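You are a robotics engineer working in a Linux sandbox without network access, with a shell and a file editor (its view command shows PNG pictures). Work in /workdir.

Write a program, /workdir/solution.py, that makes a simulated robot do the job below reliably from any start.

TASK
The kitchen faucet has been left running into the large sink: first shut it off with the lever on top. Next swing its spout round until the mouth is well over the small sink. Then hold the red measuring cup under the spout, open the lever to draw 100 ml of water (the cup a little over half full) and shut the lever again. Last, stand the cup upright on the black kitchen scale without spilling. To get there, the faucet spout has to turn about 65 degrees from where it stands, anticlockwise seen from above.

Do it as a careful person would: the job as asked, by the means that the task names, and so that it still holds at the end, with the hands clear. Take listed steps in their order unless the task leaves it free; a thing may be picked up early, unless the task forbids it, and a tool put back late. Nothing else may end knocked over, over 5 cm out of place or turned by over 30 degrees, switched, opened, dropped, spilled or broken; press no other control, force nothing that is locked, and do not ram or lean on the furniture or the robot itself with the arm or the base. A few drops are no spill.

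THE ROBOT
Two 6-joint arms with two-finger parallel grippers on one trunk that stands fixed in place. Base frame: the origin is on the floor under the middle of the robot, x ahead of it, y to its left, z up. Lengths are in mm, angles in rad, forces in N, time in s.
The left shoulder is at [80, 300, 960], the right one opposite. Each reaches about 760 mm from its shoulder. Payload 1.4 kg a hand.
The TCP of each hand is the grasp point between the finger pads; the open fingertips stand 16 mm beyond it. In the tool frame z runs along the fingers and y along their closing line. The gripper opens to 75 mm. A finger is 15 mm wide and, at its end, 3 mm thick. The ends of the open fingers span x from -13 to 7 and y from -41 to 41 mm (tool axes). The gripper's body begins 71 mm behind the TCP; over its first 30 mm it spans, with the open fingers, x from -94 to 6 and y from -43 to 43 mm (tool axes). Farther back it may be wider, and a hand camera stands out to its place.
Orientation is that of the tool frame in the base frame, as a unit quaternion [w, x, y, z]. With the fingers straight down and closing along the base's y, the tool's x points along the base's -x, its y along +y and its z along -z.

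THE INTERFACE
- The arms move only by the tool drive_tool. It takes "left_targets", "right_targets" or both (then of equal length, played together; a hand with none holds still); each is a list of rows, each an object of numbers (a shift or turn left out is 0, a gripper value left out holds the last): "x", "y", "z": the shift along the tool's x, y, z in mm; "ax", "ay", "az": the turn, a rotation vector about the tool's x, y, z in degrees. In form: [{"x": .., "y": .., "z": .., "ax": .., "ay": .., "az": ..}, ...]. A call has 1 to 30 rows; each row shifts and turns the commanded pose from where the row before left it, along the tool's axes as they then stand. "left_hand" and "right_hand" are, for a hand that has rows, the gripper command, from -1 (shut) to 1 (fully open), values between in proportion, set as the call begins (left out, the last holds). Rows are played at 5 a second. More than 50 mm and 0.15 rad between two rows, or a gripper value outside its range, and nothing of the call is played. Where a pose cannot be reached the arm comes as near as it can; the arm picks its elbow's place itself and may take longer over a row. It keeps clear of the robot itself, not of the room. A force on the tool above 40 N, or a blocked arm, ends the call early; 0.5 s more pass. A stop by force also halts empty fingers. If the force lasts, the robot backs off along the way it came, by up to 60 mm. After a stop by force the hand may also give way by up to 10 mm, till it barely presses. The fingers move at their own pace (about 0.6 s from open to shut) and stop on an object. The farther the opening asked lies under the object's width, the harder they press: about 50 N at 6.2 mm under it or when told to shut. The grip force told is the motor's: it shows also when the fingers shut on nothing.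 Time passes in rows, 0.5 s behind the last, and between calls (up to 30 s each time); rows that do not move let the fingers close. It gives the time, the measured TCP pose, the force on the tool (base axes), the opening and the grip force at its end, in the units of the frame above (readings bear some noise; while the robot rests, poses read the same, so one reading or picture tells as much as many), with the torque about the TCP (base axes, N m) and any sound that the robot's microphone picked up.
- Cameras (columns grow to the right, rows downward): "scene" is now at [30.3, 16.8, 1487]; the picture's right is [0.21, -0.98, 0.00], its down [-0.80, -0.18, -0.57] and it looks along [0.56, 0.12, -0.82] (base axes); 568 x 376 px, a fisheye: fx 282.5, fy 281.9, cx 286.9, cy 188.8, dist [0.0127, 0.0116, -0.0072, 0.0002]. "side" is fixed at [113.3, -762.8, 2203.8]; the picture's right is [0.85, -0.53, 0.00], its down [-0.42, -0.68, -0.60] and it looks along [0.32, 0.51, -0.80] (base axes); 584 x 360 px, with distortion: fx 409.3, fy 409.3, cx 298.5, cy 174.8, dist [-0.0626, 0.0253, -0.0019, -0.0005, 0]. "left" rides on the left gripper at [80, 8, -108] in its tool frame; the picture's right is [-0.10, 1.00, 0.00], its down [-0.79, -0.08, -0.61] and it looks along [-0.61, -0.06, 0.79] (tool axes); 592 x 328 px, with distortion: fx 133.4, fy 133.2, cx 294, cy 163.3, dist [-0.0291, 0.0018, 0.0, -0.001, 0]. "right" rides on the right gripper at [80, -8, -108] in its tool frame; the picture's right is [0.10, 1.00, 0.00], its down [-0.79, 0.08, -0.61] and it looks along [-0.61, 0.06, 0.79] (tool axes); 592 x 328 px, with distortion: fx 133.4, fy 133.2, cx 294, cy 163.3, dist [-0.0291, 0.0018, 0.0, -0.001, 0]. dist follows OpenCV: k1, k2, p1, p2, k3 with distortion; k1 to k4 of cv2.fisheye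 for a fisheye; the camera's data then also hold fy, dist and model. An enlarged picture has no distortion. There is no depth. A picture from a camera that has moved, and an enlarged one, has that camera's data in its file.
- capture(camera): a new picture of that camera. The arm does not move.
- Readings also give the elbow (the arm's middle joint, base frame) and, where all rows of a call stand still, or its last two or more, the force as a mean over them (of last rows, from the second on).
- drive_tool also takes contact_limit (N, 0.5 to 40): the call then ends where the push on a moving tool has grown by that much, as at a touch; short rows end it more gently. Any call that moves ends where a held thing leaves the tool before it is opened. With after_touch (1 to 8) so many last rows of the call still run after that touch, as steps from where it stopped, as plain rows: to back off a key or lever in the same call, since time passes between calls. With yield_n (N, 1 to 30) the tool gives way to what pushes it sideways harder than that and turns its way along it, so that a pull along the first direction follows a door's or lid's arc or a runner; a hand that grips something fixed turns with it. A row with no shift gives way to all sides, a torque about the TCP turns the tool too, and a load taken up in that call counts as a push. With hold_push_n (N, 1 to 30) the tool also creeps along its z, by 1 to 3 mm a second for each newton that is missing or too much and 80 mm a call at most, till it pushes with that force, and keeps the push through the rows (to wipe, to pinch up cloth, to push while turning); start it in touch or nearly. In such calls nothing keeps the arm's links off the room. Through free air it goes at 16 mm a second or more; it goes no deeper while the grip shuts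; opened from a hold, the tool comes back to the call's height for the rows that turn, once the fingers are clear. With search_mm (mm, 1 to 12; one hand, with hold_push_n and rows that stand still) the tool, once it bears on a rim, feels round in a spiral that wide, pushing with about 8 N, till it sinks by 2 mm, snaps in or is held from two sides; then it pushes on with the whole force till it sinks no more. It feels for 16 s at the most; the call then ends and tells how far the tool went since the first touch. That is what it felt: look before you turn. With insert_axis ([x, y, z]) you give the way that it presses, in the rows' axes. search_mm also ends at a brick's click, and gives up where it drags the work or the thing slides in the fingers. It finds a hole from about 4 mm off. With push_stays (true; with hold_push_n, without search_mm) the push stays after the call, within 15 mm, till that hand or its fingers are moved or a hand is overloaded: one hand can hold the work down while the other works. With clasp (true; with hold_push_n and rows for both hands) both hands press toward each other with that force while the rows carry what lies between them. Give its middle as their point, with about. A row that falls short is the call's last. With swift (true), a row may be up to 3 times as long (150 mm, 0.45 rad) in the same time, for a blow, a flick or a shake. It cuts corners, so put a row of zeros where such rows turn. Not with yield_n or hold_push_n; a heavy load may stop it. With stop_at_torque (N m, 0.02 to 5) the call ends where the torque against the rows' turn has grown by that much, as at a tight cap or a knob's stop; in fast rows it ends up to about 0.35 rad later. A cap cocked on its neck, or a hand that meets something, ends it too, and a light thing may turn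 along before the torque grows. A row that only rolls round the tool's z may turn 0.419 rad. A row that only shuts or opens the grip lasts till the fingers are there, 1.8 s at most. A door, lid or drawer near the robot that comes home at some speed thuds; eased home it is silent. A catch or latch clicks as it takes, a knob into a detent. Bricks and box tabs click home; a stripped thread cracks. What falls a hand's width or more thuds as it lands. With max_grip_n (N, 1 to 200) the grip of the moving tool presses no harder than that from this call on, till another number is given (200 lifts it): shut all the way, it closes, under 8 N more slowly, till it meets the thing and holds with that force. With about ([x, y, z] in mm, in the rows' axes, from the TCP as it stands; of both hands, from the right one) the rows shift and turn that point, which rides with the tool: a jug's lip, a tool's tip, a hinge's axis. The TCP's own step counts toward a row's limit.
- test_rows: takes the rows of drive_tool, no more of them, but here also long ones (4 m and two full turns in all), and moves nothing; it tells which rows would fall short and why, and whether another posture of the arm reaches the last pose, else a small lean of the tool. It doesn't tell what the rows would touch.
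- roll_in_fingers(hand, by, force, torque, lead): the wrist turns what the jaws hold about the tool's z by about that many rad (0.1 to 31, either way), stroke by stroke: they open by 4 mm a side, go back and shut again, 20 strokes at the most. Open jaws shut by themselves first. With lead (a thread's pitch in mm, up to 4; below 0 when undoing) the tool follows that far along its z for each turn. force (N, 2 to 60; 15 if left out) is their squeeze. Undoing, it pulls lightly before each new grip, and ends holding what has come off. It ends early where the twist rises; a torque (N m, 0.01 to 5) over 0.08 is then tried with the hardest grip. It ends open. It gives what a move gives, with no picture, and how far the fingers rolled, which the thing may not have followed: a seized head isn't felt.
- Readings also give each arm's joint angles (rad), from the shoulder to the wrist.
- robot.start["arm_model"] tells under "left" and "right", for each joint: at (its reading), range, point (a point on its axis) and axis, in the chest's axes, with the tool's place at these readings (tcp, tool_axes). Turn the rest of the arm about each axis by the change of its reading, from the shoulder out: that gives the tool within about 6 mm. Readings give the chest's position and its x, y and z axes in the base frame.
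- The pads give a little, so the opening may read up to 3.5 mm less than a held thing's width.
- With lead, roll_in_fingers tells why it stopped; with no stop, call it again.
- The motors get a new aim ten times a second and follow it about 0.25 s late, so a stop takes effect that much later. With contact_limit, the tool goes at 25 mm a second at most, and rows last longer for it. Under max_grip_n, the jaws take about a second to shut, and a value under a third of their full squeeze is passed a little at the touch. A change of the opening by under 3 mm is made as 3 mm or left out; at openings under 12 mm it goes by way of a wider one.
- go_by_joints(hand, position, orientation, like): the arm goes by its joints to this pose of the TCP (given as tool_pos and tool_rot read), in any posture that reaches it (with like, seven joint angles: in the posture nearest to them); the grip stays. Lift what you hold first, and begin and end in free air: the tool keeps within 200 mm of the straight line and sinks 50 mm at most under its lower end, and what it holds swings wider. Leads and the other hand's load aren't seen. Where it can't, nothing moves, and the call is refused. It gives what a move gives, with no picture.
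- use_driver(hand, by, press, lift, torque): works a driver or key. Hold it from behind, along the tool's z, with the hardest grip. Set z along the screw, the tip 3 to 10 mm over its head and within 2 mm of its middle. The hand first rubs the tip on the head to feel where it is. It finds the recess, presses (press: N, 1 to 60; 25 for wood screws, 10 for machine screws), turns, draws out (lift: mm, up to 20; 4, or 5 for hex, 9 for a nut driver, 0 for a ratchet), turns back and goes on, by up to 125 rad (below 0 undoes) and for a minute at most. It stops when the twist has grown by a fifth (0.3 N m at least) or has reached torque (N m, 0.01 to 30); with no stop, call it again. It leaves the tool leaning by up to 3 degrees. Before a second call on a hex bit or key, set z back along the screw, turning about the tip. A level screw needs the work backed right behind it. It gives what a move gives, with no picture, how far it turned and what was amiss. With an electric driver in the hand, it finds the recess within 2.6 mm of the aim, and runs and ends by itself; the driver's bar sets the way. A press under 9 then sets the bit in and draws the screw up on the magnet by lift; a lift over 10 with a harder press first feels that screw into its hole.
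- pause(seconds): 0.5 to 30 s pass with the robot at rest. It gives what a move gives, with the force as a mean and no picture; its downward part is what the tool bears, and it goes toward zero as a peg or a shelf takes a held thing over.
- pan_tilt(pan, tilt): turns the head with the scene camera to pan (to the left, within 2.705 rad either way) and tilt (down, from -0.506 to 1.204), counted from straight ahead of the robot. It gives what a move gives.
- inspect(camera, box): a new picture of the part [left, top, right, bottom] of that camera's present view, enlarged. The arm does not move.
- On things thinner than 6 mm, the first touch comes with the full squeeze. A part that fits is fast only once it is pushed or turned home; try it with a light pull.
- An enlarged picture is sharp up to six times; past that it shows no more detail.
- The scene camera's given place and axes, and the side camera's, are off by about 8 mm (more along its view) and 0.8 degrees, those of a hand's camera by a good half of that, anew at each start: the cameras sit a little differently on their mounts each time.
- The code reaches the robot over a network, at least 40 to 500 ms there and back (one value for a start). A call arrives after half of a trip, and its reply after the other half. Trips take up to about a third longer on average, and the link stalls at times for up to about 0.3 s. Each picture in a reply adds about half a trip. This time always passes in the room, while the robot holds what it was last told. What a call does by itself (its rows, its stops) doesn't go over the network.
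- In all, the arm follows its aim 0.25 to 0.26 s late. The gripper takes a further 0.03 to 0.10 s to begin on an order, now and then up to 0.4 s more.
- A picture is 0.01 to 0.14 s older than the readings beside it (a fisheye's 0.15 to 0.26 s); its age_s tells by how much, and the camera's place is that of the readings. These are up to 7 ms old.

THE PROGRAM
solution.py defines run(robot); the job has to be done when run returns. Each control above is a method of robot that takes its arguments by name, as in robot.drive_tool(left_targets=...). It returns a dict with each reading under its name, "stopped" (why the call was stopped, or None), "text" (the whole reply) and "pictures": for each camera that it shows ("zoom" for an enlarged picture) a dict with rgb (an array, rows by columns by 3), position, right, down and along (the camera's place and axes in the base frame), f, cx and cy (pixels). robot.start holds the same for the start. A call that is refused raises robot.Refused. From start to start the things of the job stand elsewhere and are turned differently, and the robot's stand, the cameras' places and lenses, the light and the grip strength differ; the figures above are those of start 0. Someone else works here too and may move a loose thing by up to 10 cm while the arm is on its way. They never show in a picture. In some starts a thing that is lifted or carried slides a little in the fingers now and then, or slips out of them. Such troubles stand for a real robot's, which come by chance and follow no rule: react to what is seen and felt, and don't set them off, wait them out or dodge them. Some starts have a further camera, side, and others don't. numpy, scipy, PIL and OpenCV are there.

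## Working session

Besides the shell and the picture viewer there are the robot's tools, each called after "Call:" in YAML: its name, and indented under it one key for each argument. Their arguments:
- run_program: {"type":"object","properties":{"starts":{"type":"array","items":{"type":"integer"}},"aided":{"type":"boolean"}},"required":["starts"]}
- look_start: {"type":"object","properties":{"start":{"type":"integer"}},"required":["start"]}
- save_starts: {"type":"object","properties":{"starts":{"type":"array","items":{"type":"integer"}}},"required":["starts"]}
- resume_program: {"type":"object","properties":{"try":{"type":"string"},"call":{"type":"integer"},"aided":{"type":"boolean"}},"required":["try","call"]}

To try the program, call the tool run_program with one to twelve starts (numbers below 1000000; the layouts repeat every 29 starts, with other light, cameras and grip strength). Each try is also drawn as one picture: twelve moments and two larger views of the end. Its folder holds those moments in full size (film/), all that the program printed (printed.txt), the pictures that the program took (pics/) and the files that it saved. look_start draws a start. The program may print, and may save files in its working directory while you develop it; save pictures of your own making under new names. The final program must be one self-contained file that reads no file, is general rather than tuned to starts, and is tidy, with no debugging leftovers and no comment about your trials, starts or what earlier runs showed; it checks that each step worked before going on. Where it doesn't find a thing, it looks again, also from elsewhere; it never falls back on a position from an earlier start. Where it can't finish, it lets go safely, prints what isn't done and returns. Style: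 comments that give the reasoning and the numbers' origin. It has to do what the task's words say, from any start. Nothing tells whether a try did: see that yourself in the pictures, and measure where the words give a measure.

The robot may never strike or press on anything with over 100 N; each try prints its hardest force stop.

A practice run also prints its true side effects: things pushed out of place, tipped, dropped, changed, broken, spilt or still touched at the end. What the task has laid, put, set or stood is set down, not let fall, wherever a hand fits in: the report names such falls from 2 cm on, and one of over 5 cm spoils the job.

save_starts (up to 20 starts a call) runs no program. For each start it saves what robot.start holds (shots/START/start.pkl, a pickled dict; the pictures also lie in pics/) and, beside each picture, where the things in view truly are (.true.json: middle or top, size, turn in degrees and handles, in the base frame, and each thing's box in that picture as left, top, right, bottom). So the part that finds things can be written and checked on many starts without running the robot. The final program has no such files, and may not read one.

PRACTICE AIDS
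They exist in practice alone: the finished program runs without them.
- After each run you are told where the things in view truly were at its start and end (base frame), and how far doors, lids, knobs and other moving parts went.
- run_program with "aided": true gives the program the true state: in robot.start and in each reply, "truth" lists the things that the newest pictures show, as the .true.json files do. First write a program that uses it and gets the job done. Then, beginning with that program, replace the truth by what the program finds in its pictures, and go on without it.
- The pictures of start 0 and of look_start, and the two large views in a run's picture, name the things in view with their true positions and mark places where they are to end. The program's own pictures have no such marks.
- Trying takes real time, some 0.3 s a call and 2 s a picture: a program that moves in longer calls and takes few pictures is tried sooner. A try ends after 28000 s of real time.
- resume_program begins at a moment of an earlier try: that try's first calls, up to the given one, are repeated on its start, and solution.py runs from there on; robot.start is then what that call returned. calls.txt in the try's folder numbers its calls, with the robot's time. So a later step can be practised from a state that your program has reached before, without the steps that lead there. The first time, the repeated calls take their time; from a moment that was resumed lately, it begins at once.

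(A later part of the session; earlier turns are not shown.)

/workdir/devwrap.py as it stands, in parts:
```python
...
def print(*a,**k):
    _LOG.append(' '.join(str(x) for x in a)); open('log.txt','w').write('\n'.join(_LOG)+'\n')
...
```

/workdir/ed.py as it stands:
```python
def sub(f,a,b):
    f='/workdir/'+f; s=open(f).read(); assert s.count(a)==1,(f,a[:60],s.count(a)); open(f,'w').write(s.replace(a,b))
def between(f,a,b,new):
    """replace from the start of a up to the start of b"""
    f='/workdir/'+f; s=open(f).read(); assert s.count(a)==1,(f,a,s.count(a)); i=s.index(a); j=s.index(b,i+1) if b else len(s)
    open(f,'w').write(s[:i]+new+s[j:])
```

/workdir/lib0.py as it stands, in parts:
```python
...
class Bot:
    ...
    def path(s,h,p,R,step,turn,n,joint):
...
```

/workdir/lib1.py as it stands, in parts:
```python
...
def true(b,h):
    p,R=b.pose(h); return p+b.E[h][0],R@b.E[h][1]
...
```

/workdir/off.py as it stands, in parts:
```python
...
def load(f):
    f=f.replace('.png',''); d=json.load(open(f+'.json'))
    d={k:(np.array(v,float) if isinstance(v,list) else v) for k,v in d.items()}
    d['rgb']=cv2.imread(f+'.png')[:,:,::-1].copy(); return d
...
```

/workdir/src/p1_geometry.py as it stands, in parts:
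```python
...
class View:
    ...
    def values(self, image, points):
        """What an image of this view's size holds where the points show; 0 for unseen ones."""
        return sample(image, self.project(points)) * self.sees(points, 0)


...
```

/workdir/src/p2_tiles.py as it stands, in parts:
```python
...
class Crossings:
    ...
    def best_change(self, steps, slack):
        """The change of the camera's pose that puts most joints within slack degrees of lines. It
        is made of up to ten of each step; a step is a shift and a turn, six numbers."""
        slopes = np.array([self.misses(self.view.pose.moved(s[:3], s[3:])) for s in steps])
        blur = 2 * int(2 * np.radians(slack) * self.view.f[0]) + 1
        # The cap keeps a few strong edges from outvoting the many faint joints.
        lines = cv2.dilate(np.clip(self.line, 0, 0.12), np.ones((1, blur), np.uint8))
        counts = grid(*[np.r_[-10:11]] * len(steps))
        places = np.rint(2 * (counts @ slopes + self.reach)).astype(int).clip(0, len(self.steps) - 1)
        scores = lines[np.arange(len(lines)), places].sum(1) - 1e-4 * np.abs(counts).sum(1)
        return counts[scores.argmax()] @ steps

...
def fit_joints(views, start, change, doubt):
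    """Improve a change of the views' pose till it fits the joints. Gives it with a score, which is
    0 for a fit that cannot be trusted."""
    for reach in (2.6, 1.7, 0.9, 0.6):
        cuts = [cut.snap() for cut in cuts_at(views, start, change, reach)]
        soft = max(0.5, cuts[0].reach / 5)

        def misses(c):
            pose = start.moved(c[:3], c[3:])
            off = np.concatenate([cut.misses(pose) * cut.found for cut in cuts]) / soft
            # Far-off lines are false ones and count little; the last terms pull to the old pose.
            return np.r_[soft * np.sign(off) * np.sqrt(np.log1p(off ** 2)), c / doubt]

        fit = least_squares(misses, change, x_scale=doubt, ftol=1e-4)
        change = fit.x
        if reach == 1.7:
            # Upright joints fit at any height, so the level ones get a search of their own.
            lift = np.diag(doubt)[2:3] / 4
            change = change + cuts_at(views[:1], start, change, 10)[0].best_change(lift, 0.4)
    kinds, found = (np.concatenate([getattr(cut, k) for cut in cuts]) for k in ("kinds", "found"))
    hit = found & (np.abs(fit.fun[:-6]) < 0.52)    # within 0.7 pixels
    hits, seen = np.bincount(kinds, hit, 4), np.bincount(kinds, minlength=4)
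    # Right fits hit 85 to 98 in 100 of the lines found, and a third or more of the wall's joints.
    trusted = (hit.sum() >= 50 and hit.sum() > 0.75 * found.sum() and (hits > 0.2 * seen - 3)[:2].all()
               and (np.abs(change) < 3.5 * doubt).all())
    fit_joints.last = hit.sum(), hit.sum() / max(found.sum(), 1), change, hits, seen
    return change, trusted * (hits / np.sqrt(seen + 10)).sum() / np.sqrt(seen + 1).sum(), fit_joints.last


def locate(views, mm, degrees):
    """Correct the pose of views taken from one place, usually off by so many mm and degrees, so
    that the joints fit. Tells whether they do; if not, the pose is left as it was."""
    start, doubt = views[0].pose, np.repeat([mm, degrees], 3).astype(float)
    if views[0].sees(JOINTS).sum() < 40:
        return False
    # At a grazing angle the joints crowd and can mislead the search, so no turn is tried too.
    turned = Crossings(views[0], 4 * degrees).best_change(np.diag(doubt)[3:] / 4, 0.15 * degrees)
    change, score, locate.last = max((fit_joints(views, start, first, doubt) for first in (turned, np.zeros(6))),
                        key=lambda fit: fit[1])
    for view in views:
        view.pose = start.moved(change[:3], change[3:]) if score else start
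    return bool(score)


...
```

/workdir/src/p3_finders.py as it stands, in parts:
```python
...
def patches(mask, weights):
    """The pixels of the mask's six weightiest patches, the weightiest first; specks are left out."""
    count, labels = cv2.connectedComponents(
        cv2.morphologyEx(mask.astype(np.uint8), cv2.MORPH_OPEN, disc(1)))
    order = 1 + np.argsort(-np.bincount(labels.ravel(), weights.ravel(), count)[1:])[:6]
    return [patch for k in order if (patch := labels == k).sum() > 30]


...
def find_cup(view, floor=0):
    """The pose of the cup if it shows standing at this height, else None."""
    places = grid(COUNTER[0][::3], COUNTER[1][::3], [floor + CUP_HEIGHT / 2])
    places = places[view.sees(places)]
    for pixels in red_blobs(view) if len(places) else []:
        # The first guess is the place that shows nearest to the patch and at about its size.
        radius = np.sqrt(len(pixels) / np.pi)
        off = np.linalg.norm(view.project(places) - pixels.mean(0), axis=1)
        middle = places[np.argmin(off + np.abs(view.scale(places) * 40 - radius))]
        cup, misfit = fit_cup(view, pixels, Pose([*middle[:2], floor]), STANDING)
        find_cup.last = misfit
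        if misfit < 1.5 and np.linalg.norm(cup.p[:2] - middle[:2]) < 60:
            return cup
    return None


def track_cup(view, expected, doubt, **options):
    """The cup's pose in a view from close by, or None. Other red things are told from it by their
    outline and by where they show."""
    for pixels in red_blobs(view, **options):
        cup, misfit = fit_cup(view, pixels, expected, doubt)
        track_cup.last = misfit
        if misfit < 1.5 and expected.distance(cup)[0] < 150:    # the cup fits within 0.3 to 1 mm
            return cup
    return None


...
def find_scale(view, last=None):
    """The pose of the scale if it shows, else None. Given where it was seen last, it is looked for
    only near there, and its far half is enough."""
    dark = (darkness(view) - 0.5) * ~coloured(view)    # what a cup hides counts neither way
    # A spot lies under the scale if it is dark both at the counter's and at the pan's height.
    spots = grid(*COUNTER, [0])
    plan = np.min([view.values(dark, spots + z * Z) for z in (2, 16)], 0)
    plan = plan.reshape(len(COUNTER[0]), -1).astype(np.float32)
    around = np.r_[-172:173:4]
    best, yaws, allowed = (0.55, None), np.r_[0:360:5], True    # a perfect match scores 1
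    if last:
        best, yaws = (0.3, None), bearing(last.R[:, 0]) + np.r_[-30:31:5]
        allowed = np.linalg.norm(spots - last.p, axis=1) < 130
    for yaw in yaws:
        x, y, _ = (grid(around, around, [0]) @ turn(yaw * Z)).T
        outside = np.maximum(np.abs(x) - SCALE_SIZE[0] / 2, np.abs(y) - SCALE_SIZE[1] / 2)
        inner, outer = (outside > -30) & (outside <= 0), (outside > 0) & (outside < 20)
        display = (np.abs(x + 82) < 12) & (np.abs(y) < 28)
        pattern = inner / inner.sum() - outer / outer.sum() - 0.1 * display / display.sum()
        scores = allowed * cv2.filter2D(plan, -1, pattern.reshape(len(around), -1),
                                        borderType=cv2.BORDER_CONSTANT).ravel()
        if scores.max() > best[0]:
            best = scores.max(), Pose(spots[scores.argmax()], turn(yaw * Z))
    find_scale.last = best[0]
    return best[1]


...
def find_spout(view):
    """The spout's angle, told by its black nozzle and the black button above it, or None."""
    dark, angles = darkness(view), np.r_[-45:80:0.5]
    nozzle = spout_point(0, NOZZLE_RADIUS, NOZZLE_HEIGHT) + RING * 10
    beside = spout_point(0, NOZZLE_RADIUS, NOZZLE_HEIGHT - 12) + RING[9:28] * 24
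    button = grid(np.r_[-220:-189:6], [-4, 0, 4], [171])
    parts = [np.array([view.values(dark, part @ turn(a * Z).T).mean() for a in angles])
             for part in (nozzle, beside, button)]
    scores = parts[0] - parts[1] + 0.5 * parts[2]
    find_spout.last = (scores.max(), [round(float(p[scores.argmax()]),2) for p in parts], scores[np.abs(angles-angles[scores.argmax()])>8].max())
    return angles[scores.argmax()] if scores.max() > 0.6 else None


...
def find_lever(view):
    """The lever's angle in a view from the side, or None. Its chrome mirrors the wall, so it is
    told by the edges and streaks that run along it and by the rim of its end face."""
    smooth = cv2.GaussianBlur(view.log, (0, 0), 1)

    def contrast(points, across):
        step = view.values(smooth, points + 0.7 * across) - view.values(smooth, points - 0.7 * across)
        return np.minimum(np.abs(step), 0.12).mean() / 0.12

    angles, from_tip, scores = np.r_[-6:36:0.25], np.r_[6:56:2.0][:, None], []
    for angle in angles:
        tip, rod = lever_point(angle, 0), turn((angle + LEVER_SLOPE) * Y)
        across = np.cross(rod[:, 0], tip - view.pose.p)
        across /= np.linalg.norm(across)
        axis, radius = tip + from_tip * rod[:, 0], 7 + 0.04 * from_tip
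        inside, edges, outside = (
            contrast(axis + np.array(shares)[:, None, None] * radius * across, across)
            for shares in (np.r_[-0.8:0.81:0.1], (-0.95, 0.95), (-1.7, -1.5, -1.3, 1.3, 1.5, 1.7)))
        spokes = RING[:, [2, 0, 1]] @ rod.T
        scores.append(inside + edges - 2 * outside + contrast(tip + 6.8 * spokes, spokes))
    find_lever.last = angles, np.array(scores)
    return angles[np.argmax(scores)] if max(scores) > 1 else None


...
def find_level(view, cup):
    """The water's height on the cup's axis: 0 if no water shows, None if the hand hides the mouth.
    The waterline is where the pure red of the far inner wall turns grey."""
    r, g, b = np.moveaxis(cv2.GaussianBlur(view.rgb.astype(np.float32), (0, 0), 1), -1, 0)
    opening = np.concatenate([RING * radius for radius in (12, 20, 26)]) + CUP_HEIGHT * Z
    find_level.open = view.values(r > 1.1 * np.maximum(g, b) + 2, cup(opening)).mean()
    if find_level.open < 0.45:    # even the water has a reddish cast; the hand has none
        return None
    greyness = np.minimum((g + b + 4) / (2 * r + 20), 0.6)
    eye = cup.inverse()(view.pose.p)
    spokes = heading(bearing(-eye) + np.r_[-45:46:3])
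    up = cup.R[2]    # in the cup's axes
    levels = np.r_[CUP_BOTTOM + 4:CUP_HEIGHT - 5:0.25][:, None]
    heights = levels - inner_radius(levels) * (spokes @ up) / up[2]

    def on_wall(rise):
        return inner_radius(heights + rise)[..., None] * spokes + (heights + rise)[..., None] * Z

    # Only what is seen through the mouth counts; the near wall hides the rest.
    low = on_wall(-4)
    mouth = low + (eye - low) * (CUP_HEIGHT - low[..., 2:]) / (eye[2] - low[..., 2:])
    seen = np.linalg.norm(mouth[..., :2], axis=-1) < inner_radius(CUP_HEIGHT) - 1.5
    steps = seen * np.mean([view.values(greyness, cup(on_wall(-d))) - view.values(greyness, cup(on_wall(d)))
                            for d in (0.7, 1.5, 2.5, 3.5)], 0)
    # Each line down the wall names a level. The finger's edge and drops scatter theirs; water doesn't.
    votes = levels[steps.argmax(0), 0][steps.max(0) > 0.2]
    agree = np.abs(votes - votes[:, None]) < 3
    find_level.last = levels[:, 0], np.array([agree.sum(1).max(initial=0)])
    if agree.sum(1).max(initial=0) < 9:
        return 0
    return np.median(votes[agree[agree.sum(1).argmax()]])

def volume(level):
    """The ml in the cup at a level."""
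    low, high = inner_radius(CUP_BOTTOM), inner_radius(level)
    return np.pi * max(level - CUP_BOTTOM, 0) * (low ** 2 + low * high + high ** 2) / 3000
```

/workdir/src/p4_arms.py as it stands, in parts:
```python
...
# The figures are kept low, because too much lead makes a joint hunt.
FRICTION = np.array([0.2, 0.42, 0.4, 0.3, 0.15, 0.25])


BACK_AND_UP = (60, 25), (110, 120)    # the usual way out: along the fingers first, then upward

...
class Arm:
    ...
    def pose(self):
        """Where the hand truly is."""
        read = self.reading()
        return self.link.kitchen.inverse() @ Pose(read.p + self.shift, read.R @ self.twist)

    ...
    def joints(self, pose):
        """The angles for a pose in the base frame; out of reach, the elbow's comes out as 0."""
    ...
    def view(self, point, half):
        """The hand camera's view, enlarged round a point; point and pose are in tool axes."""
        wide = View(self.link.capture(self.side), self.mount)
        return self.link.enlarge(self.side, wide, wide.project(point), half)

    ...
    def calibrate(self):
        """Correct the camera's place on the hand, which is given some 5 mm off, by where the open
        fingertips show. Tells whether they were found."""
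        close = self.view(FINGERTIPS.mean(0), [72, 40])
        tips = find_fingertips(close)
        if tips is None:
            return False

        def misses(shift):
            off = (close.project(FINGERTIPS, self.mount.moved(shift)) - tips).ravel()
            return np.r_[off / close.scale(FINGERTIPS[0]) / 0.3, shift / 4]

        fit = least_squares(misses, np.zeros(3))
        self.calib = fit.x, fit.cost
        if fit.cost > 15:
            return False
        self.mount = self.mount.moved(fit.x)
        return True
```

```bash
cd /workdir && sed -n 261,500p src/p5_job.py; cat devwrap.py
```

```text
            self.arm.grip(1)
            self.arm.retreat()
        else:
            raise Trouble("the cup can't be gripped")
        # As it still stands, the cup is known to be upright: that corrects later looks at it.
        wide = self.arm.sight()[0]
        self.held = self.arm.pose().inverse() @ (track_cup(wide, cup, UPRIGHT) or cup)
        self.taken, self.home = self.held, (cup.p, yaw)
        self.bias = self.see_held().inverse() @ self.held
        self.arm.move(self.carrying(cup.p + 45 * Z, yaw),
                      self.carrying([*cup.p[:2], self.CARRY_HEIGHT] - 55 * heading(yaw), yaw), pace=25)
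        self.arm.way_out = ()
        self.check()

    def see_held(self):
        view = self.arm.view(self.held(35 * Z), [150, 83])
        cup = track_cup(view, self.held, PINCHED, dim=0)    # the fingers shade its rim
        if cup and self.arm.opening() > 45:
            return cup
        self.held = self.water = None
        raise Lost("the cup has slipped out of the hand")

    def check(self):
        """See that the cup is still held, and how it now sits in the fingers."""
        self.held = self.see_held() @ self.bias

    def has_slid(self):
        """Whether the cup has slid so far that it may leave the pads, or the hand cover its mouth."""
        ends = grid([0], [0], [0, CUP_HEIGHT])
        return (np.linalg.norm(self.held(ends) - self.taken(ends), axis=1).max() > 15
                or self.held.distance(self.taken)[1] > 12)

    def carrying(self, foot, yaw):
        """The hand's pose that holds the cup upright with its foot at a point. Where the cup has
        turned in the fingers, it is left leaning rather than the camera brought as low as its foot."""
        R = hand(foot, yaw, self.GRIP_PITCH).R
        R = Rotation.align_vectors([Z], [R @ self.held.R[:, 2]])[0].as_matrix() @ R
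        for _ in range(20):
            if (R @ (self.arm.mount.p - self.held.p))[2] < 26:    # the camera is a 20 mm cube
                R = turn(heading(yaw + 90)) @ R
        return Pose(foot - R @ self.held.p, R)

    def way_under(self, spout):
        """The hand's poses above the sink, before the spout and under it."""
        nozzle = spout_point(spout, NOZZLE_RADIUS, 0)
        yaw = self.arm.straight(nozzle)
        # A flatter hand reaches farther; the cup then leans 12 degrees or more, which half a cup
        # bears. The gripper's body tops the TCP by 108 mm, so the TCP goes 14 mm down into the sink:
        # the body then passes under the nozzle, wherever the cup sits in the fingers.
        for pitch, short in ((14, 0), (12, 3), (10, 6), (8, 10), (6, 14)):
            under = hand(nozzle - short * heading(yaw) - 14 * Z, yaw, pitch)
            under = under.moved(-(under.R @ self.held(CUP_HEIGHT * Z)) * [1, 1, 0])
            if self.arm.room(under) > 8:
                break
        return (self.carrying(nozzle - 100 * heading(yaw) + 70 * Z, yaw),
                under.moved(12 * Z - 42 * heading(yaw)), under)

    def hold_under(self, spout):
        self.arm.move(self.way_under(spout)[0], pace=35)
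        self.check()
        self.arm.sight()
        self.arm.way_out = (42, 12), (90, 140)    # between the nozzle and the sink's front wall
        self.arm.move(*self.way_under(spout)[1:], pace=25)
        self.check()
        self.arm.settle(self.way_under(spout)[2], 4)    # from inside the sink too few tiles show

    def measure(self):
        """Hold the cup where the head sees into it past the fingers, and note the water in it. It
        stays unknown where the hand hides it."""
        self.arm.retreat()
        place = self.arm.link.kitchen.inverse()([310, -100, 1030])
        for pitch in (self.GRIP_PITCH, self.GRIP_PITCH - 9):    # a flatter hand hides less
            self.arm.move(hand(place, 100, pitch), pace=35)
            self.check()
            cup = self.arm.pose() @ self.held
            view = self.head.look(cup(40 * Z), 70)
            parts = red_blobs(view)    # a finger may cut the cup in two
            if parts:
                cup, misfit = fit_cup(view, np.concatenate(parts), cup, (20, 20, 20, 2, 2, 0))
                level = find_level(view, cup)
                if misfit < 1.2 and level is not None:
                    self.water = volume(level)
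                    return

    def set_down(self, foot, yaw):
        """From just above, lower the cup till it stands, let go and draw the hand back."""
        arm = self.arm
        # Without the lead for its weight, and aimed 6 mm too low, the cup bears with about 1 N.
        arm.droop = self.unloaded
        for depth in (6, 12, 18):
            arm.move(self.carrying(foot - depth * Z, yaw), pace=5, touching=True)
            arm.sight()
            self.gap = (arm.pose() @ self.held).p - foot
            if (arm.pose() @ self.held)(CUP)[:, 2].min() < foot[2] + 3:
                break
        arm.grip(1)
        self.held = None
        arm.retreat()

    def hover(self, foot, yaw):
        """Bring the cup 18 mm above a point. Gives the hand camera's view from there."""
        self.arm.move(self.carrying([*foot[:2], self.CARRY_HEIGHT] - 70 * heading(yaw), yaw), pace=35)
        self.check()
        self.arm.sight()
        self.arm.way_out = BACK_AND_UP
        self.arm.move(self.carrying(foot + 50 * Z, yaw), pace=25)
        self.check()
        view = self.arm.place(self.carrying(foot + 18 * Z, yaw), within=4, pace=15)[0]
        self.check()
        return view

    def put_back(self):
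        """Stand a held cup where it was picked up."""
        if self.held:
            self.hover(*self.home)
            self.set_down(*self.home)

    def put_on_scale(self):
        """Stand the cup on the middle of the pan, and see from the head that it does."""
        for _ in range(4):
            if not self.held:
                self.pick_up()
            pan = self.scale(PAN)
            yaw = self.choose_yaw(pan)
            seen = find_scale(self.hover(pan, yaw), self.scale)
            if seen and np.linalg.norm(seen(PAN) - pan) < 25:    # else someone has moved the scale
                self.set_down(pan, yaw)
            self.arm.retreat()
            cup = self.search()
            if not self.held and np.linalg.norm(cup.p - self.scale(PAN)) < 45:
                return
        raise Trouble("the cup doesn't come to stand on the scale")


# ------------------------------------------------------------------------------------- the job

WANTED = 100    # ml


def get_ready(link, head, arms):
    """Raise the arms, find the kitchen and calibrate the hand cameras."""
    for arm in arms:
        # Hanging fingers are lifted above the counter before they swing forward.
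        start = arm.pose()
        if start.p[2] < COUNTER_HEIGHT + 70:
            arm.move(start.moved((COUNTER_HEIGHT + 80 - start.p[2]) * Z))
        arm.move(arm.waiting_pose(), by_joints=True, grip=1)
    for pan in (0, 0.45, -0.45, 0.9, -0.9):
        head.face(pan, 0.75)
        kitchen = find_kitchen(link.capture("scene"))
        if kitchen:
            break
    else:
        raise Trouble("the sink isn't found")
    link.kitchen = kitchen
    for arm in arms:
        for yaw in (25, 45, -20):
            if arm.calibrate():
                break
            arm.move(arm.waiting_pose(yaw), by_joints=True)


def gauge(cup):
    """The ml in the cup. It is picked up if need be, and anew where it has slid in the fingers."""
    for _ in range(3):
        if not cup.held:
            cup.pick_up()
        if cup.water is None:
            cup.measure()
        if cup.water is not None and not cup.has_slid():
            return cup.water
        cup.put_back()
    raise Trouble("the water in the cup can't be seen")


def fill(faucet, cup):
    """Draw the water in short pulses, coming up to 100 ml from below; each tells the next its length."""
    water, per_row, dry = gauge(cup), 7.0, 0    # ml a row: on the high side till it has been measured
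    while water < WANTED - 5:
        if dry == 3:
            raise Trouble("no water comes into the cup")
        # The flow varies by 15 in 100, so only a small rest is drawn in full. The lever's ways up
        # and down let through as much as a row and a half.
        missing = WANTED - water
        rows = int(np.clip(round(max(0.7 * missing, min(missing, 25)) / per_row - 1.5), 1, 20))
        faucet.swing_spout()
        cup.hold_under(faucet.spout)
        faucet.take_hold()
        cup.water = None
        faucet.draw(rows)
        before, water = water, gauge(cup)
        print(f"the cup holds {water:.0f} ml", rows, faucet.open_aim)
        per_row = max(water - before, 0) / (rows + 1.5)
        dry += per_row < 0.5
        if not 2.5 < per_row < 6:
            change = np.clip((4.5 - per_row) / 1.4, -2, 2)    # a degree adds 1.4 ml a row
            faucet.open_aim = min(faucet.open_aim + change, 14)
            per_row = max(per_row + 1.4 * change, 5)
    faucet.swing_spout()
    faucet.shut_off()


def serve(faucet, cup):
    fill(faucet, cup)
    faucet.arm.move(faucet.arm.waiting_pose(), by_joints=True)
    cup.put_on_scale()


def succeeds(robot, *actions):
    """Do each action, whatever became of those before it. Tells whether all went well."""
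    well = True
    for action in actions:
        try:
            action()
        except (Trouble, robot.Refused) as trouble:
            print(f"trouble: {trouble}")
            well = False
    return well


def run(robot):
    link = Link(robot)
    head, left, right = Head(link), Arm(link, "left"), Arm(link, "right")
    faucet, cup = Faucet(left, head), Cup(right, head)
    steps = [("find the sink", lambda: get_ready(link, head, (left, right))),
             ("shut the faucet off", faucet.shut_off),
             ("swing the spout over the small sink", faucet.swing_spout),
             ("draw 100 ml and stand the cup on the scale", lambda: serve(faucet, cup))]
    for done, (_, step) in enumerate(steps):
        # Each step begins by looking how things stand, so it can be tried again.
        for _ in range(4):
            if succeeds(robot, step):
                break
            succeeds(robot, faucet.let_go, right.retreat)
        else:
            succeeds(robot, cup.put_back)
            print("not done:", "; ".join(name for name, _ in steps[done:]))
            return
    print(f"done: the cup stands on the scale with about {cup.water:.0f} ml")


# ======================= development logging (not part of the final program) =======================
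np.set_printoptions(precision=1,suppress=True,linewidth=220)
import pickle as _pk
_T={}; _L=[None]; _N=[0]; _SAVE=[]
import builtins as _b
_LOG=[]
def print(*a,**k):
    _LOG.append(' '.join(str(x) for x in a)); open('log.txt','w').write('\n'.join(_LOG)+'\n')
def _t(): return '%5.1f'%_L[0].state['clock']
def _ypr(R):
    y,p,r=Rotation.from_matrix(R@LEVEL.T).as_euler('ZYX',degrees=True); return np.array([y,p,r])
def _wrap(cls,name,after):
    f=getattr(cls,name) if cls else globals()[name]
    def g(*a,**k):
        r=f(*a,**k); x=after(r,*a,**k); return r if x is None else x
    if cls: setattr(cls,name,g)
    else: globals()[name]=g; g.__dict__=f.__dict__
def _note(r,link,control=None,**k):
    _L[0]=link; _N[0]+=1
    for t in r.get('truth',[]) or []:
        if not(t['name']=='measuring cup' and t.get('yaw')==0): _T[t['name']]=t
    if r.get('stopped') or any('out of reach' in x for x in r): print(_t(),'!!',r.get('stopped'),[x for x in r if 'out of' in x])
    if 'sound' in r: print(_t(),'sound',r['sound'])
_wrap(Link,'call',_note)
def _P(): return np.array(_T['faucet spout']['pivot']) if 'faucet spout' in _T else np.zeros(3)
def _tr(n,k='now'): return _T[n].get(k) if n in _T else None
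def _cupt(): return (np.array(_T['measuring cup']['centre'])-_P(),_T['measuring cup'].get('tilt')) if 'measuring cup' in _T else None
def _sight(r,arm,*a):
    p=arm.pose()
    if VERB>2 or arm.blind or locate.last[1]<.82 or locate.last[0]<90: print(_t(),' sight',arm.side,p.p,_ypr(p.R),'shift',arm.shift,'hits %d %.2f'%locate.last[:2],'F',arm.link.state[arm.side+'_force'])
_wrap(Arm,'sight',_sight)
def _mv(r,arm,*g,**k):
    if VERB>2: print(_t(),' move',arm.side,g[-1].p,'err',arm.pose().p-g[-1].p,'lag',np.round(arm.joints(arm.command)-arm.joints(arm.reading()),2).tolist(),'room %.0f'%arm.room(g[-1]),arm.link.state[arm.side+'_force'])
_wrap(Arm,'move',_mv)
_wrap(Arm,'settle',lambda r,arm,g,*a:print(_t(),' settle',arm.side,g.p,'err',arm.pose().p-g.p) if VERB>2 else None)
_wrap(Arm,'calibrate',lambda r,arm:print(_t(),'calib',arm.side,r,getattr(arm,'calib',None)))
_wrap(Arm,'grip',lambda r,arm,v,**k:print(_t(),' grip',arm.side,v,arm.opening()) if VERB else None)
def _keep(tag,view,*extra): _SAVE.append((tag,view.rgb,view.pose.p,view.pose.R,view.f,view.centre,view.model,view.dist,extra)); _pk.dump(_SAVE,open('views.pkl','wb'))
def _lever(r,view):
    print(_t(),'lever seen',r,'true',_tr('faucet lever')); _keep('lever',view,_tr('faucet lever'))
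    if r is None and AIDS: return _tr('faucet lever')
_wrap(None,'find_lever',_lever)
def _level(r,view,cup):
    print(_t(),'level',r,'open %.2f'%find_level.open,find_level.last[1] if r is not None else '','cup',cup.p,'axis',cup.R[:,2]*57.3,'true',_cupt()); _keep('level',view,cup.p,cup.R)
_wrap(None,'find_level',_level)
_wrap(None,'find_spout',lambda r,v:print(_t(),'spout seen',r,'true',_tr('faucet spout'),'%.2f'%find_spout.last[0]))
_wrap(None,'find_cup',lambda r,v,z=0:None if z and not r else print(_t(),'cup seen',r and r.p,'%.2f'%getattr(find_cup,'last',-1),'true',_cupt()) if VERB else None)
_wrap(None,'track_cup',lambda r,v,e,d,**k:print(_t(),'cup tracked',r and r.p,'%.2f'%track_cup.last,'true',_cupt()) if VERB and d is UPRIGHT else None)
def _sc(r,v,last=None):
    if VERB: print(_t(),'scale seen',r and (r.p,round(bearing(r.R[:,0]))),'%.2f'%find_scale.last,'true',_tr('kitchen scale','centre') and _tr('kitchen scale','centre')-_P())
_wrap(None,'find_scale',_sc)
def _chk(r,job):
    c=job.arm.pose()@job.held; n=hand([0,0,0],0,26).R
    if VERB: print(_t(),' held foot',n@job.held.p,'axis',(n@job.held.R[:,2]*57.3)[:2],'w',job.arm.opening(),'fit %.2f'%track_cup.last,'centre',c(39*Z),'true',_cupt())
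_wrap(Cup,'check',_chk)
_wrap(Cup,'choose_yaw',lambda r,c,foot:print(_t(),'yaw %.0f'%r,'straight %.0f'%bearing(c.arm.link.kitchen(foot)-c.arm.base),'clutter',len(c.clutter),c.clutter.mean(0) if len(c.clutter) else '') if VERB else None)
_wrap(Cup,'put_back',lambda r,c:print('put back'))
_wrap(Cup,'set_down',lambda r,c,*a:print(_t(),'set down gap',c.gap))
_ang=Faucet.angle
#_wrap(Faucet,'angle',lambda r,tap:print(_t(),' LH %.1f'%r) if VERB>1 else None)
_wrap(Faucet,'drive',lambda r,tap,*a:print(_t(),' drive to %.1f'%tap.aim,'true',_tr('faucet lever'),'F',tap.arm.force()[0],'LH %.1f'%_ang(tap),'bend %.0f'%tap.arm.joints(tap.arm.reading())[2]) if VERB>1 else None)
#_wrap(Faucet,'let_go',lambda r,tap:print(_t(),'leads %.1f %.1f'%(tap.lead[1],tap.lead[-1])) if tap.lead[-1] else None)
_run=run
def run(robot):
    try: _run(robot)
    except Exception:
        import traceback; print(traceback.format_exc()); _b.print(traceback.format_exc()[-200:])
    print('calls',_N[0],_t())
    _b.print('; '.join(x for x in _LOG if not x[:5].strip().replace('.','').isdigit() and 'Traceback' not in x)[-400:])
    try:
        if _C[0].scale is not None: _C[0].head.look(_C[0].scale(np.array([-30,0,30])),130)
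    except Exception: pass
_C=[None]
_wrap(Cup,'__init__',lambda r,c,*a:_C.__setitem__(0,c))
```

```bash
cd /workdir && cp -r src src_before_tidy && cp devwrap.py devwrap_old.py && cat ed.py && grep -h "held foot" runs/023_start44/log.txt | cut -c1-110 | head -20; grep -l "put back" runs/02[23]*/log.txt; awk 'length>100 {print FILENAME": "FNR": "length}' src/*.py | wc -l; which flake8 pyflakes pycodestyle; python3 --version
```

```text
def sub(f,a,b):
    f='/workdir/'+f; s=open(f).read(); assert s.count(a)==1,(f,a[:60],s.count(a)); open(f,'w').write(s.replace(a,b))
def between(f,a,b,new):
    """replace from the start of a up to the start of b"""
    f='/workdir/'+f; s=open(f).read(); assert s.count(a)==1,(f,a,s.count(a)); i=s.index(a); j=s.index(b,i+1) if b else len(s)
    open(f,'w').write(s[:i]+new+s[j:])
 90.1  held foot [ -4.1  -0.2 -55.6] axis [-0.3 -0.1] w 61.6 fit 0.54 centre [-458.3 -551.3  132.3] true (arra
 98.2  held foot [ -3.7  -0.2 -55.3] axis [-2.1 -0.1] w 61.6 fit 0.38 centre [-245.3 -223.4  111.1] true (arra
103.0  held foot [ -3.8  -0.3 -55.3] axis [-1.7 -0.1] w 61.6 fit 0.56 centre [-164.6 -151.   -35.6] true (arra
138.7  held foot [ -6.8  -0.2 -55.9] axis [ 0.9 -0.1] w 61.6 fit 0.38 centre [-479.  -463.1  104.1] true (arra
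150.6  held foot [ -3.7  -0.3 -55.2] axis [-2.1 -0.1] w 61.6 fit 0.42 centre [-245.1 -221.3  110.4] true (arra
155.3  held foot [ -3.5  -0.4 -55.3] axis [-1.9 -0.1] w 61.6 fit 0.57 centre [-164.9 -152.4  -38.6] true (arra
173.0  held foot [ -6.7  -0.1 -55.9] axis [ 0.3 -0.1] w 61.9 fit 0.40 centre [-476.  -463.3  105.2] true (arra
185.1  held foot [ -4.   -0.3 -55.2] axis [-1.9 -0.1] w 61.9 fit 0.43 centre [-247.2 -222.7  108.1] true (arra
189.9  held foot [ -3.9  -0.4 -55.3] axis [-1.7 -0.1] w 61.9 fit 0.57 centre [-165.1 -150.5  -37.1] true (arra
205.5  held foot [ -7.2  -0.1 -55.9] axis [ 0.8 -0.1] w 61.9 fit 0.29 centre [-476.4 -461.6  104.2] true (arra
229.8  held foot [ -4.5   0.1 -55.2] axis [-2.2 -0.1] w 61.9 fit 0.45 centre [-300.  -704.1  134.2] true (arra
232.6  held foot [ -4.6  -0.  -55.4] axis [-2.3 -0.1] w 61.9 fit 0.38 centre [-232.2 -713.9  105.1] true (arra
234.5  held foot [ -6.    0.  -55.7] axis [-0.2 -0.1] w 61.9 fit 0.40 centre [-228.1 -711.6   76.1] true (arra
runs/022_start10/log.txt
runs/022_start12/log.txt
26
Python 3.13.15which: no flake8 in (/usr/local/sbin:/usr/local/bin:/usr/sbin:/usr/bin:/sbin:/bin)
which: no pyflakes in (/usr/local/sbin:/usr/local/bin:/usr/sbin:/usr/bin:/sbin:/bin)
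which: no pycodestyle in (/usr/local/sbin:/usr/local/bin:/usr/sbin:/usr/bin:/sbin:/bin)
```

```bash
cd /workdir && ls runs/023_start44 runs/023_start44/film; ls runs/023_start44/pics | tail -8; cat runs/023_start44/printed.txt; tail -3 runs/023_start44/calls.txt | cut -c1-200
```

```text
runs/023_start44:
calls.txt
film
film.png
log.txt
pics
printed.txt
solution.py
views.pkl

runs/023_start44/film:
00_0s.png
01_22s.png
02_39s.png
03_56s.png
04_74s.png
05_93s.png
06_110s.png
07_142s.png
08_175s.png
09_201s.png
10_225s.png
11_250s.png
237_scene.json
237_scene.png
238_zoom.json
238_zoom.png
239_scene.json
239_scene.png
240_zoom.json
240_zoom.png
the cup holds 28 ml 8 8.3; the cup holds 77 ml 16 8.3; the cup holds 100 ml 6 8.3; done: the cup stands on the scale with about 100 ml; calls 211 248.3
211 248.8 s inspect
212 249.8 s capture
213 250.0 s inspect
```

```bash
cd /workdir && cat > tidy1.py <<'EOF'
from ed import sub, between
f='src/p2_tiles.py'
sub(f,"""        places = np.rint(2 * (counts @ slopes + self.reach)).astype(int).clip(0, len(self.steps) - 1)
""","""        places = np.rint(2 * (counts @ slopes + self.reach)).astype(int).clip(0, 4 * self.reach)
""")
sub(f,"""    trusted = (hit.sum() >= 50 and hit.sum() > 0.75 * found.sum() and (hits > 0.2 * seen - 3)[:2].all()
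               and (np.abs(change) < 3.5 * doubt).all())
    fit_joints.last = hit.sum(), hit.sum() / max(found.sum(), 1), change, hits, seen
    return change, trusted * (hits / np.sqrt(seen + 10)).sum() / np.sqrt(seen + 1).sum(), fit_joints.last
""","""    trusted = (hit.sum() >= 50 and hit.sum() > 0.75 * found.sum()
               and (hits > 0.2 * seen - 3)[:2].all() and (np.abs(change) < 3.5 * doubt).all())
    return change, trusted * (hits / np.sqrt(seen + 10)).sum() / np.sqrt(seen + 1).sum()
""")
sub(f,"""    change, score, locate.last = max((fit_joints(views, start, first, doubt) for first in (turned, np.zeros(6))),
                        key=lambda fit: fit[1])
""","""    fits = [fit_joints(views, start, first, doubt) for first in (turned, np.zeros(6))]
    change, score = max(fits, key=lambda fit: fit[1])
""")
sub(f,"""    # Right fits hit 85 to 98 in 100 of the lines found, and a third or more of the wall's joints.
""","""    # A right fit hits some 9 in 10 of the lines found, and a third or more of the wall's joints.
""")
f='src/p3_finders.py'
sub(f,'''    """The pixels of the mask's six weightiest patches, the weightiest first; specks are left out."""''',
'''    """The mask's six weightiest patches, the weightiest first; specks are left out."""''')
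sub(f,"        find_cup.last = misfit\n","")
sub(f,"        track_cup.last = misfit\n","")
sub(f,"    find_scale.last = best[0]\n","")
between(f,"    find_spout.last","    return angles[scores.argmax()] if scores.max() > 0.6","")
sub(f,"    find_lever.last = angles, np.array(scores)\n","")
sub(f,"""        step = view.values(smooth, points + 0.7 * across) - view.values(smooth, points - 0.7 * across)
        return np.minimum(np.abs(step), 0.12).mean() / 0.12
""","""        one, other = (view.values(smooth, points + side * across) for side in (0.7, -0.7))
        return np.minimum(np.abs(one - other), 0.12).mean() / 0.12
""")
sub(f,"""    find_level.open = view.values(r > 1.1 * np.maximum(g, b) + 2, cup(opening)).mean()
    if find_level.open < 0.45:    # even the water has a reddish cast; the hand has none
        return None
""","""    reddish = r > 1.1 * np.maximum(g, b) + 2    # even the water is; the hand is not
    if view.values(reddish, cup(opening)).mean() < 0.45:
        return None
""")
between(f,"    steps = seen * np.mean([view.values(greyness","def volume(level)",'''    below, above = ([view.values(greyness, cup(on_wall(way * d))) for d in (0.7, 1.5, 2.5, 3.5)]
                    for way in (-1, 1))
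    steps = seen * (np.mean(below, 0) - np.mean(above, 0))
    # Each line down the wall names a level. Drops and a finger's edge scatter theirs, water doesn't.
    votes = levels[steps.argmax(0), 0][steps.max(0) > 0.2]
    agree = np.abs(votes - votes[:, None]) < 3
    if agree.sum(1).max(initial=0) < 9:
        return 0
    return np.median(votes[agree[agree.sum(1).argmax()]])


''')
f='src/p4_arms.py'
sub(f,"        self.calib = fit.x, fit.cost\n","")
sub(f,"0.15, 0.25])\n\n\nBACK_AND_UP","0.15, 0.25])\n\nBACK_AND_UP")
f='src/p5_job.py'
sub(f,"            self.gap = (arm.pose() @ self.held).p - foot\n","")
sub(f,'''print(f"the cup holds {water:.0f} ml", rows, faucet.open_aim)''','''print(f"the cup holds {water:.0f} ml")''')
EOF
python3 tidy1.py; cat src/p*.py | awk 'length>100 {print NR": "length": "$0}'
```

```text
537: 101:     # Each line down the wall names a level. Drops and a finger's edge scatter theirs, water doesn't.
669: 102:             (out ** 2 + up ** 2 - UPPER_ARM ** 2 - FOREARM ** 2) / (2 * UPPER_ARM * FOREARM), -1, 1)))
693: 103:         return self.link.kitchen.inverse() @ hand([330, side * 470 + aside, 1180], side * 25 + yaw, 25)
878: 102:         """Take the held lever through these angles, a row each. Tells whether no force stopped it."""
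891: 101:         """Shut the held lever, feeling for its stop in small steps. Turning it reads 8 to 15 N along
894: 105:             self.drive(np.linspace(self.aim, self.shut_aim, int((self.aim - self.shut_aim) / 2) + 2)[1:])
935: 101:         """Open the lever for so many rows and shut it, in one call: the network can't stretch it."""
937: 112:         if not self.drive(self.shut_aim + shares * (self.open_aim - self.shut_aim)) or self.angle() > self.SHUT:
1034: 101:         """The hand's poses on the way to a cup at foot: above and before it, before it, round it."""
1052: 102:             # The hand is 110 mm wide; only its camera, 130 mm behind the TCP, is as low as the scale.
1054: 110:             return abs(yaw - straight) + 4 * touch + 30 * max(0, 6 - self.arm.room(*self.approach(foot, yaw)))
1096: 103:                       self.carrying([*cup.p[:2], self.CARRY_HEIGHT] - 55 * heading(yaw), yaw), pace=25)
1113: 102:         """Whether the cup has slid so far that it may leave the pads, or the hand cover its mouth."""
1120: 103:         turned in the fingers, it is left leaning rather than the camera brought as low as its foot."""
1133: 101:         # bears. The gripper's body tops the TCP by 108 mm, so the TCP goes 14 mm down into the sink:
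1186: 102:         self.arm.move(self.carrying([*foot[:2], self.CARRY_HEIGHT] - 70 * heading(yaw), yaw), pace=35)
1261: 105:     """Draw the water in short pulses, coming up to 100 ml from below; each tells the next its length."""
1262: 102:     water, per_row, dry = gauge(cup), 7.0, 0    # ml a row: on the high side till it has been measured
```

```bash
cd /workdir; python3 - <<'EOF'
import json
t=json.load(open('shots/0/pics/000_scene.true.json')) if __import__('os').path.exists('shots/0/pics/000_scene.true.json') else None
print(json.dumps(t)[:2500])
EOF
```

```text
{"time_s": 0.0, "things": [{"name": "faucet lever", "centre": [839.0, 250.0, 1071.0], "handles": [[801.0, 250.0, 1122.0]], "moves": "turns", "axis": [0.0, 1.0, 0.0], "pivot": [855.0, 250.0, 1050.0], "now": 20.0, "shut_open": [0.0, 32.0], "box": [261, 30, 279, 53]}, {"name": "faucet spout", "centre": [743.0, 291.0, 1029.0], "handles": [[706.0, 306.0, 1060.0]], "moves": "turns", "axis": [0.0, 0.0, 1.0], "pivot": [845.0, 250.0, 910.0], "now": -22.0, "shut_open": [-22.0, 62.0], "box": [209, 52, 280, 96]}, {"name": "measuring cup", "centre": [582.0, -193.0, 949.0], "size": [66.0, 63.0, 78.0], "yaw": -49.0, "tilt": 0, "foot_top_z": [910.0, 988.0], "box": [392, 133, 423, 169]}, {"name": "kitchen scale pan", "top": [618.0, -456.0, 928.0], "size": [146.0, 140.0], "yaw": -90.0}, {"name": "kitchen scale tare button", "centre": [514.0, -511.0, 929.0], "handles": [[514.0, -511.0, 931.0]], "moves": "slides", "axis": [0.0, 0.0, -1.0], "now": -0.0, "shut_open": [0.0, 2.0]}, {"name": "kitchen scale", "centre": [600.0, -456.0, 919.0], "size": [170.0, 220.0, 18.0], "yaw": -90.0, "tilt": 0, "foot_top_z": [910.0, 928.0], "box": [453, 140, 504, 180]}, {"name": "sponge drawer", "centre": [592.0, -415.0, 675.0], "handles": [[379.0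, -415.0, 690.0]], "moves": "slides", "axis": [-1.0, 0.0, 0.0], "now": 0.0, "shut_open": [0.0, 390.0], "box": [369, 227, 510, 285]}]}
```

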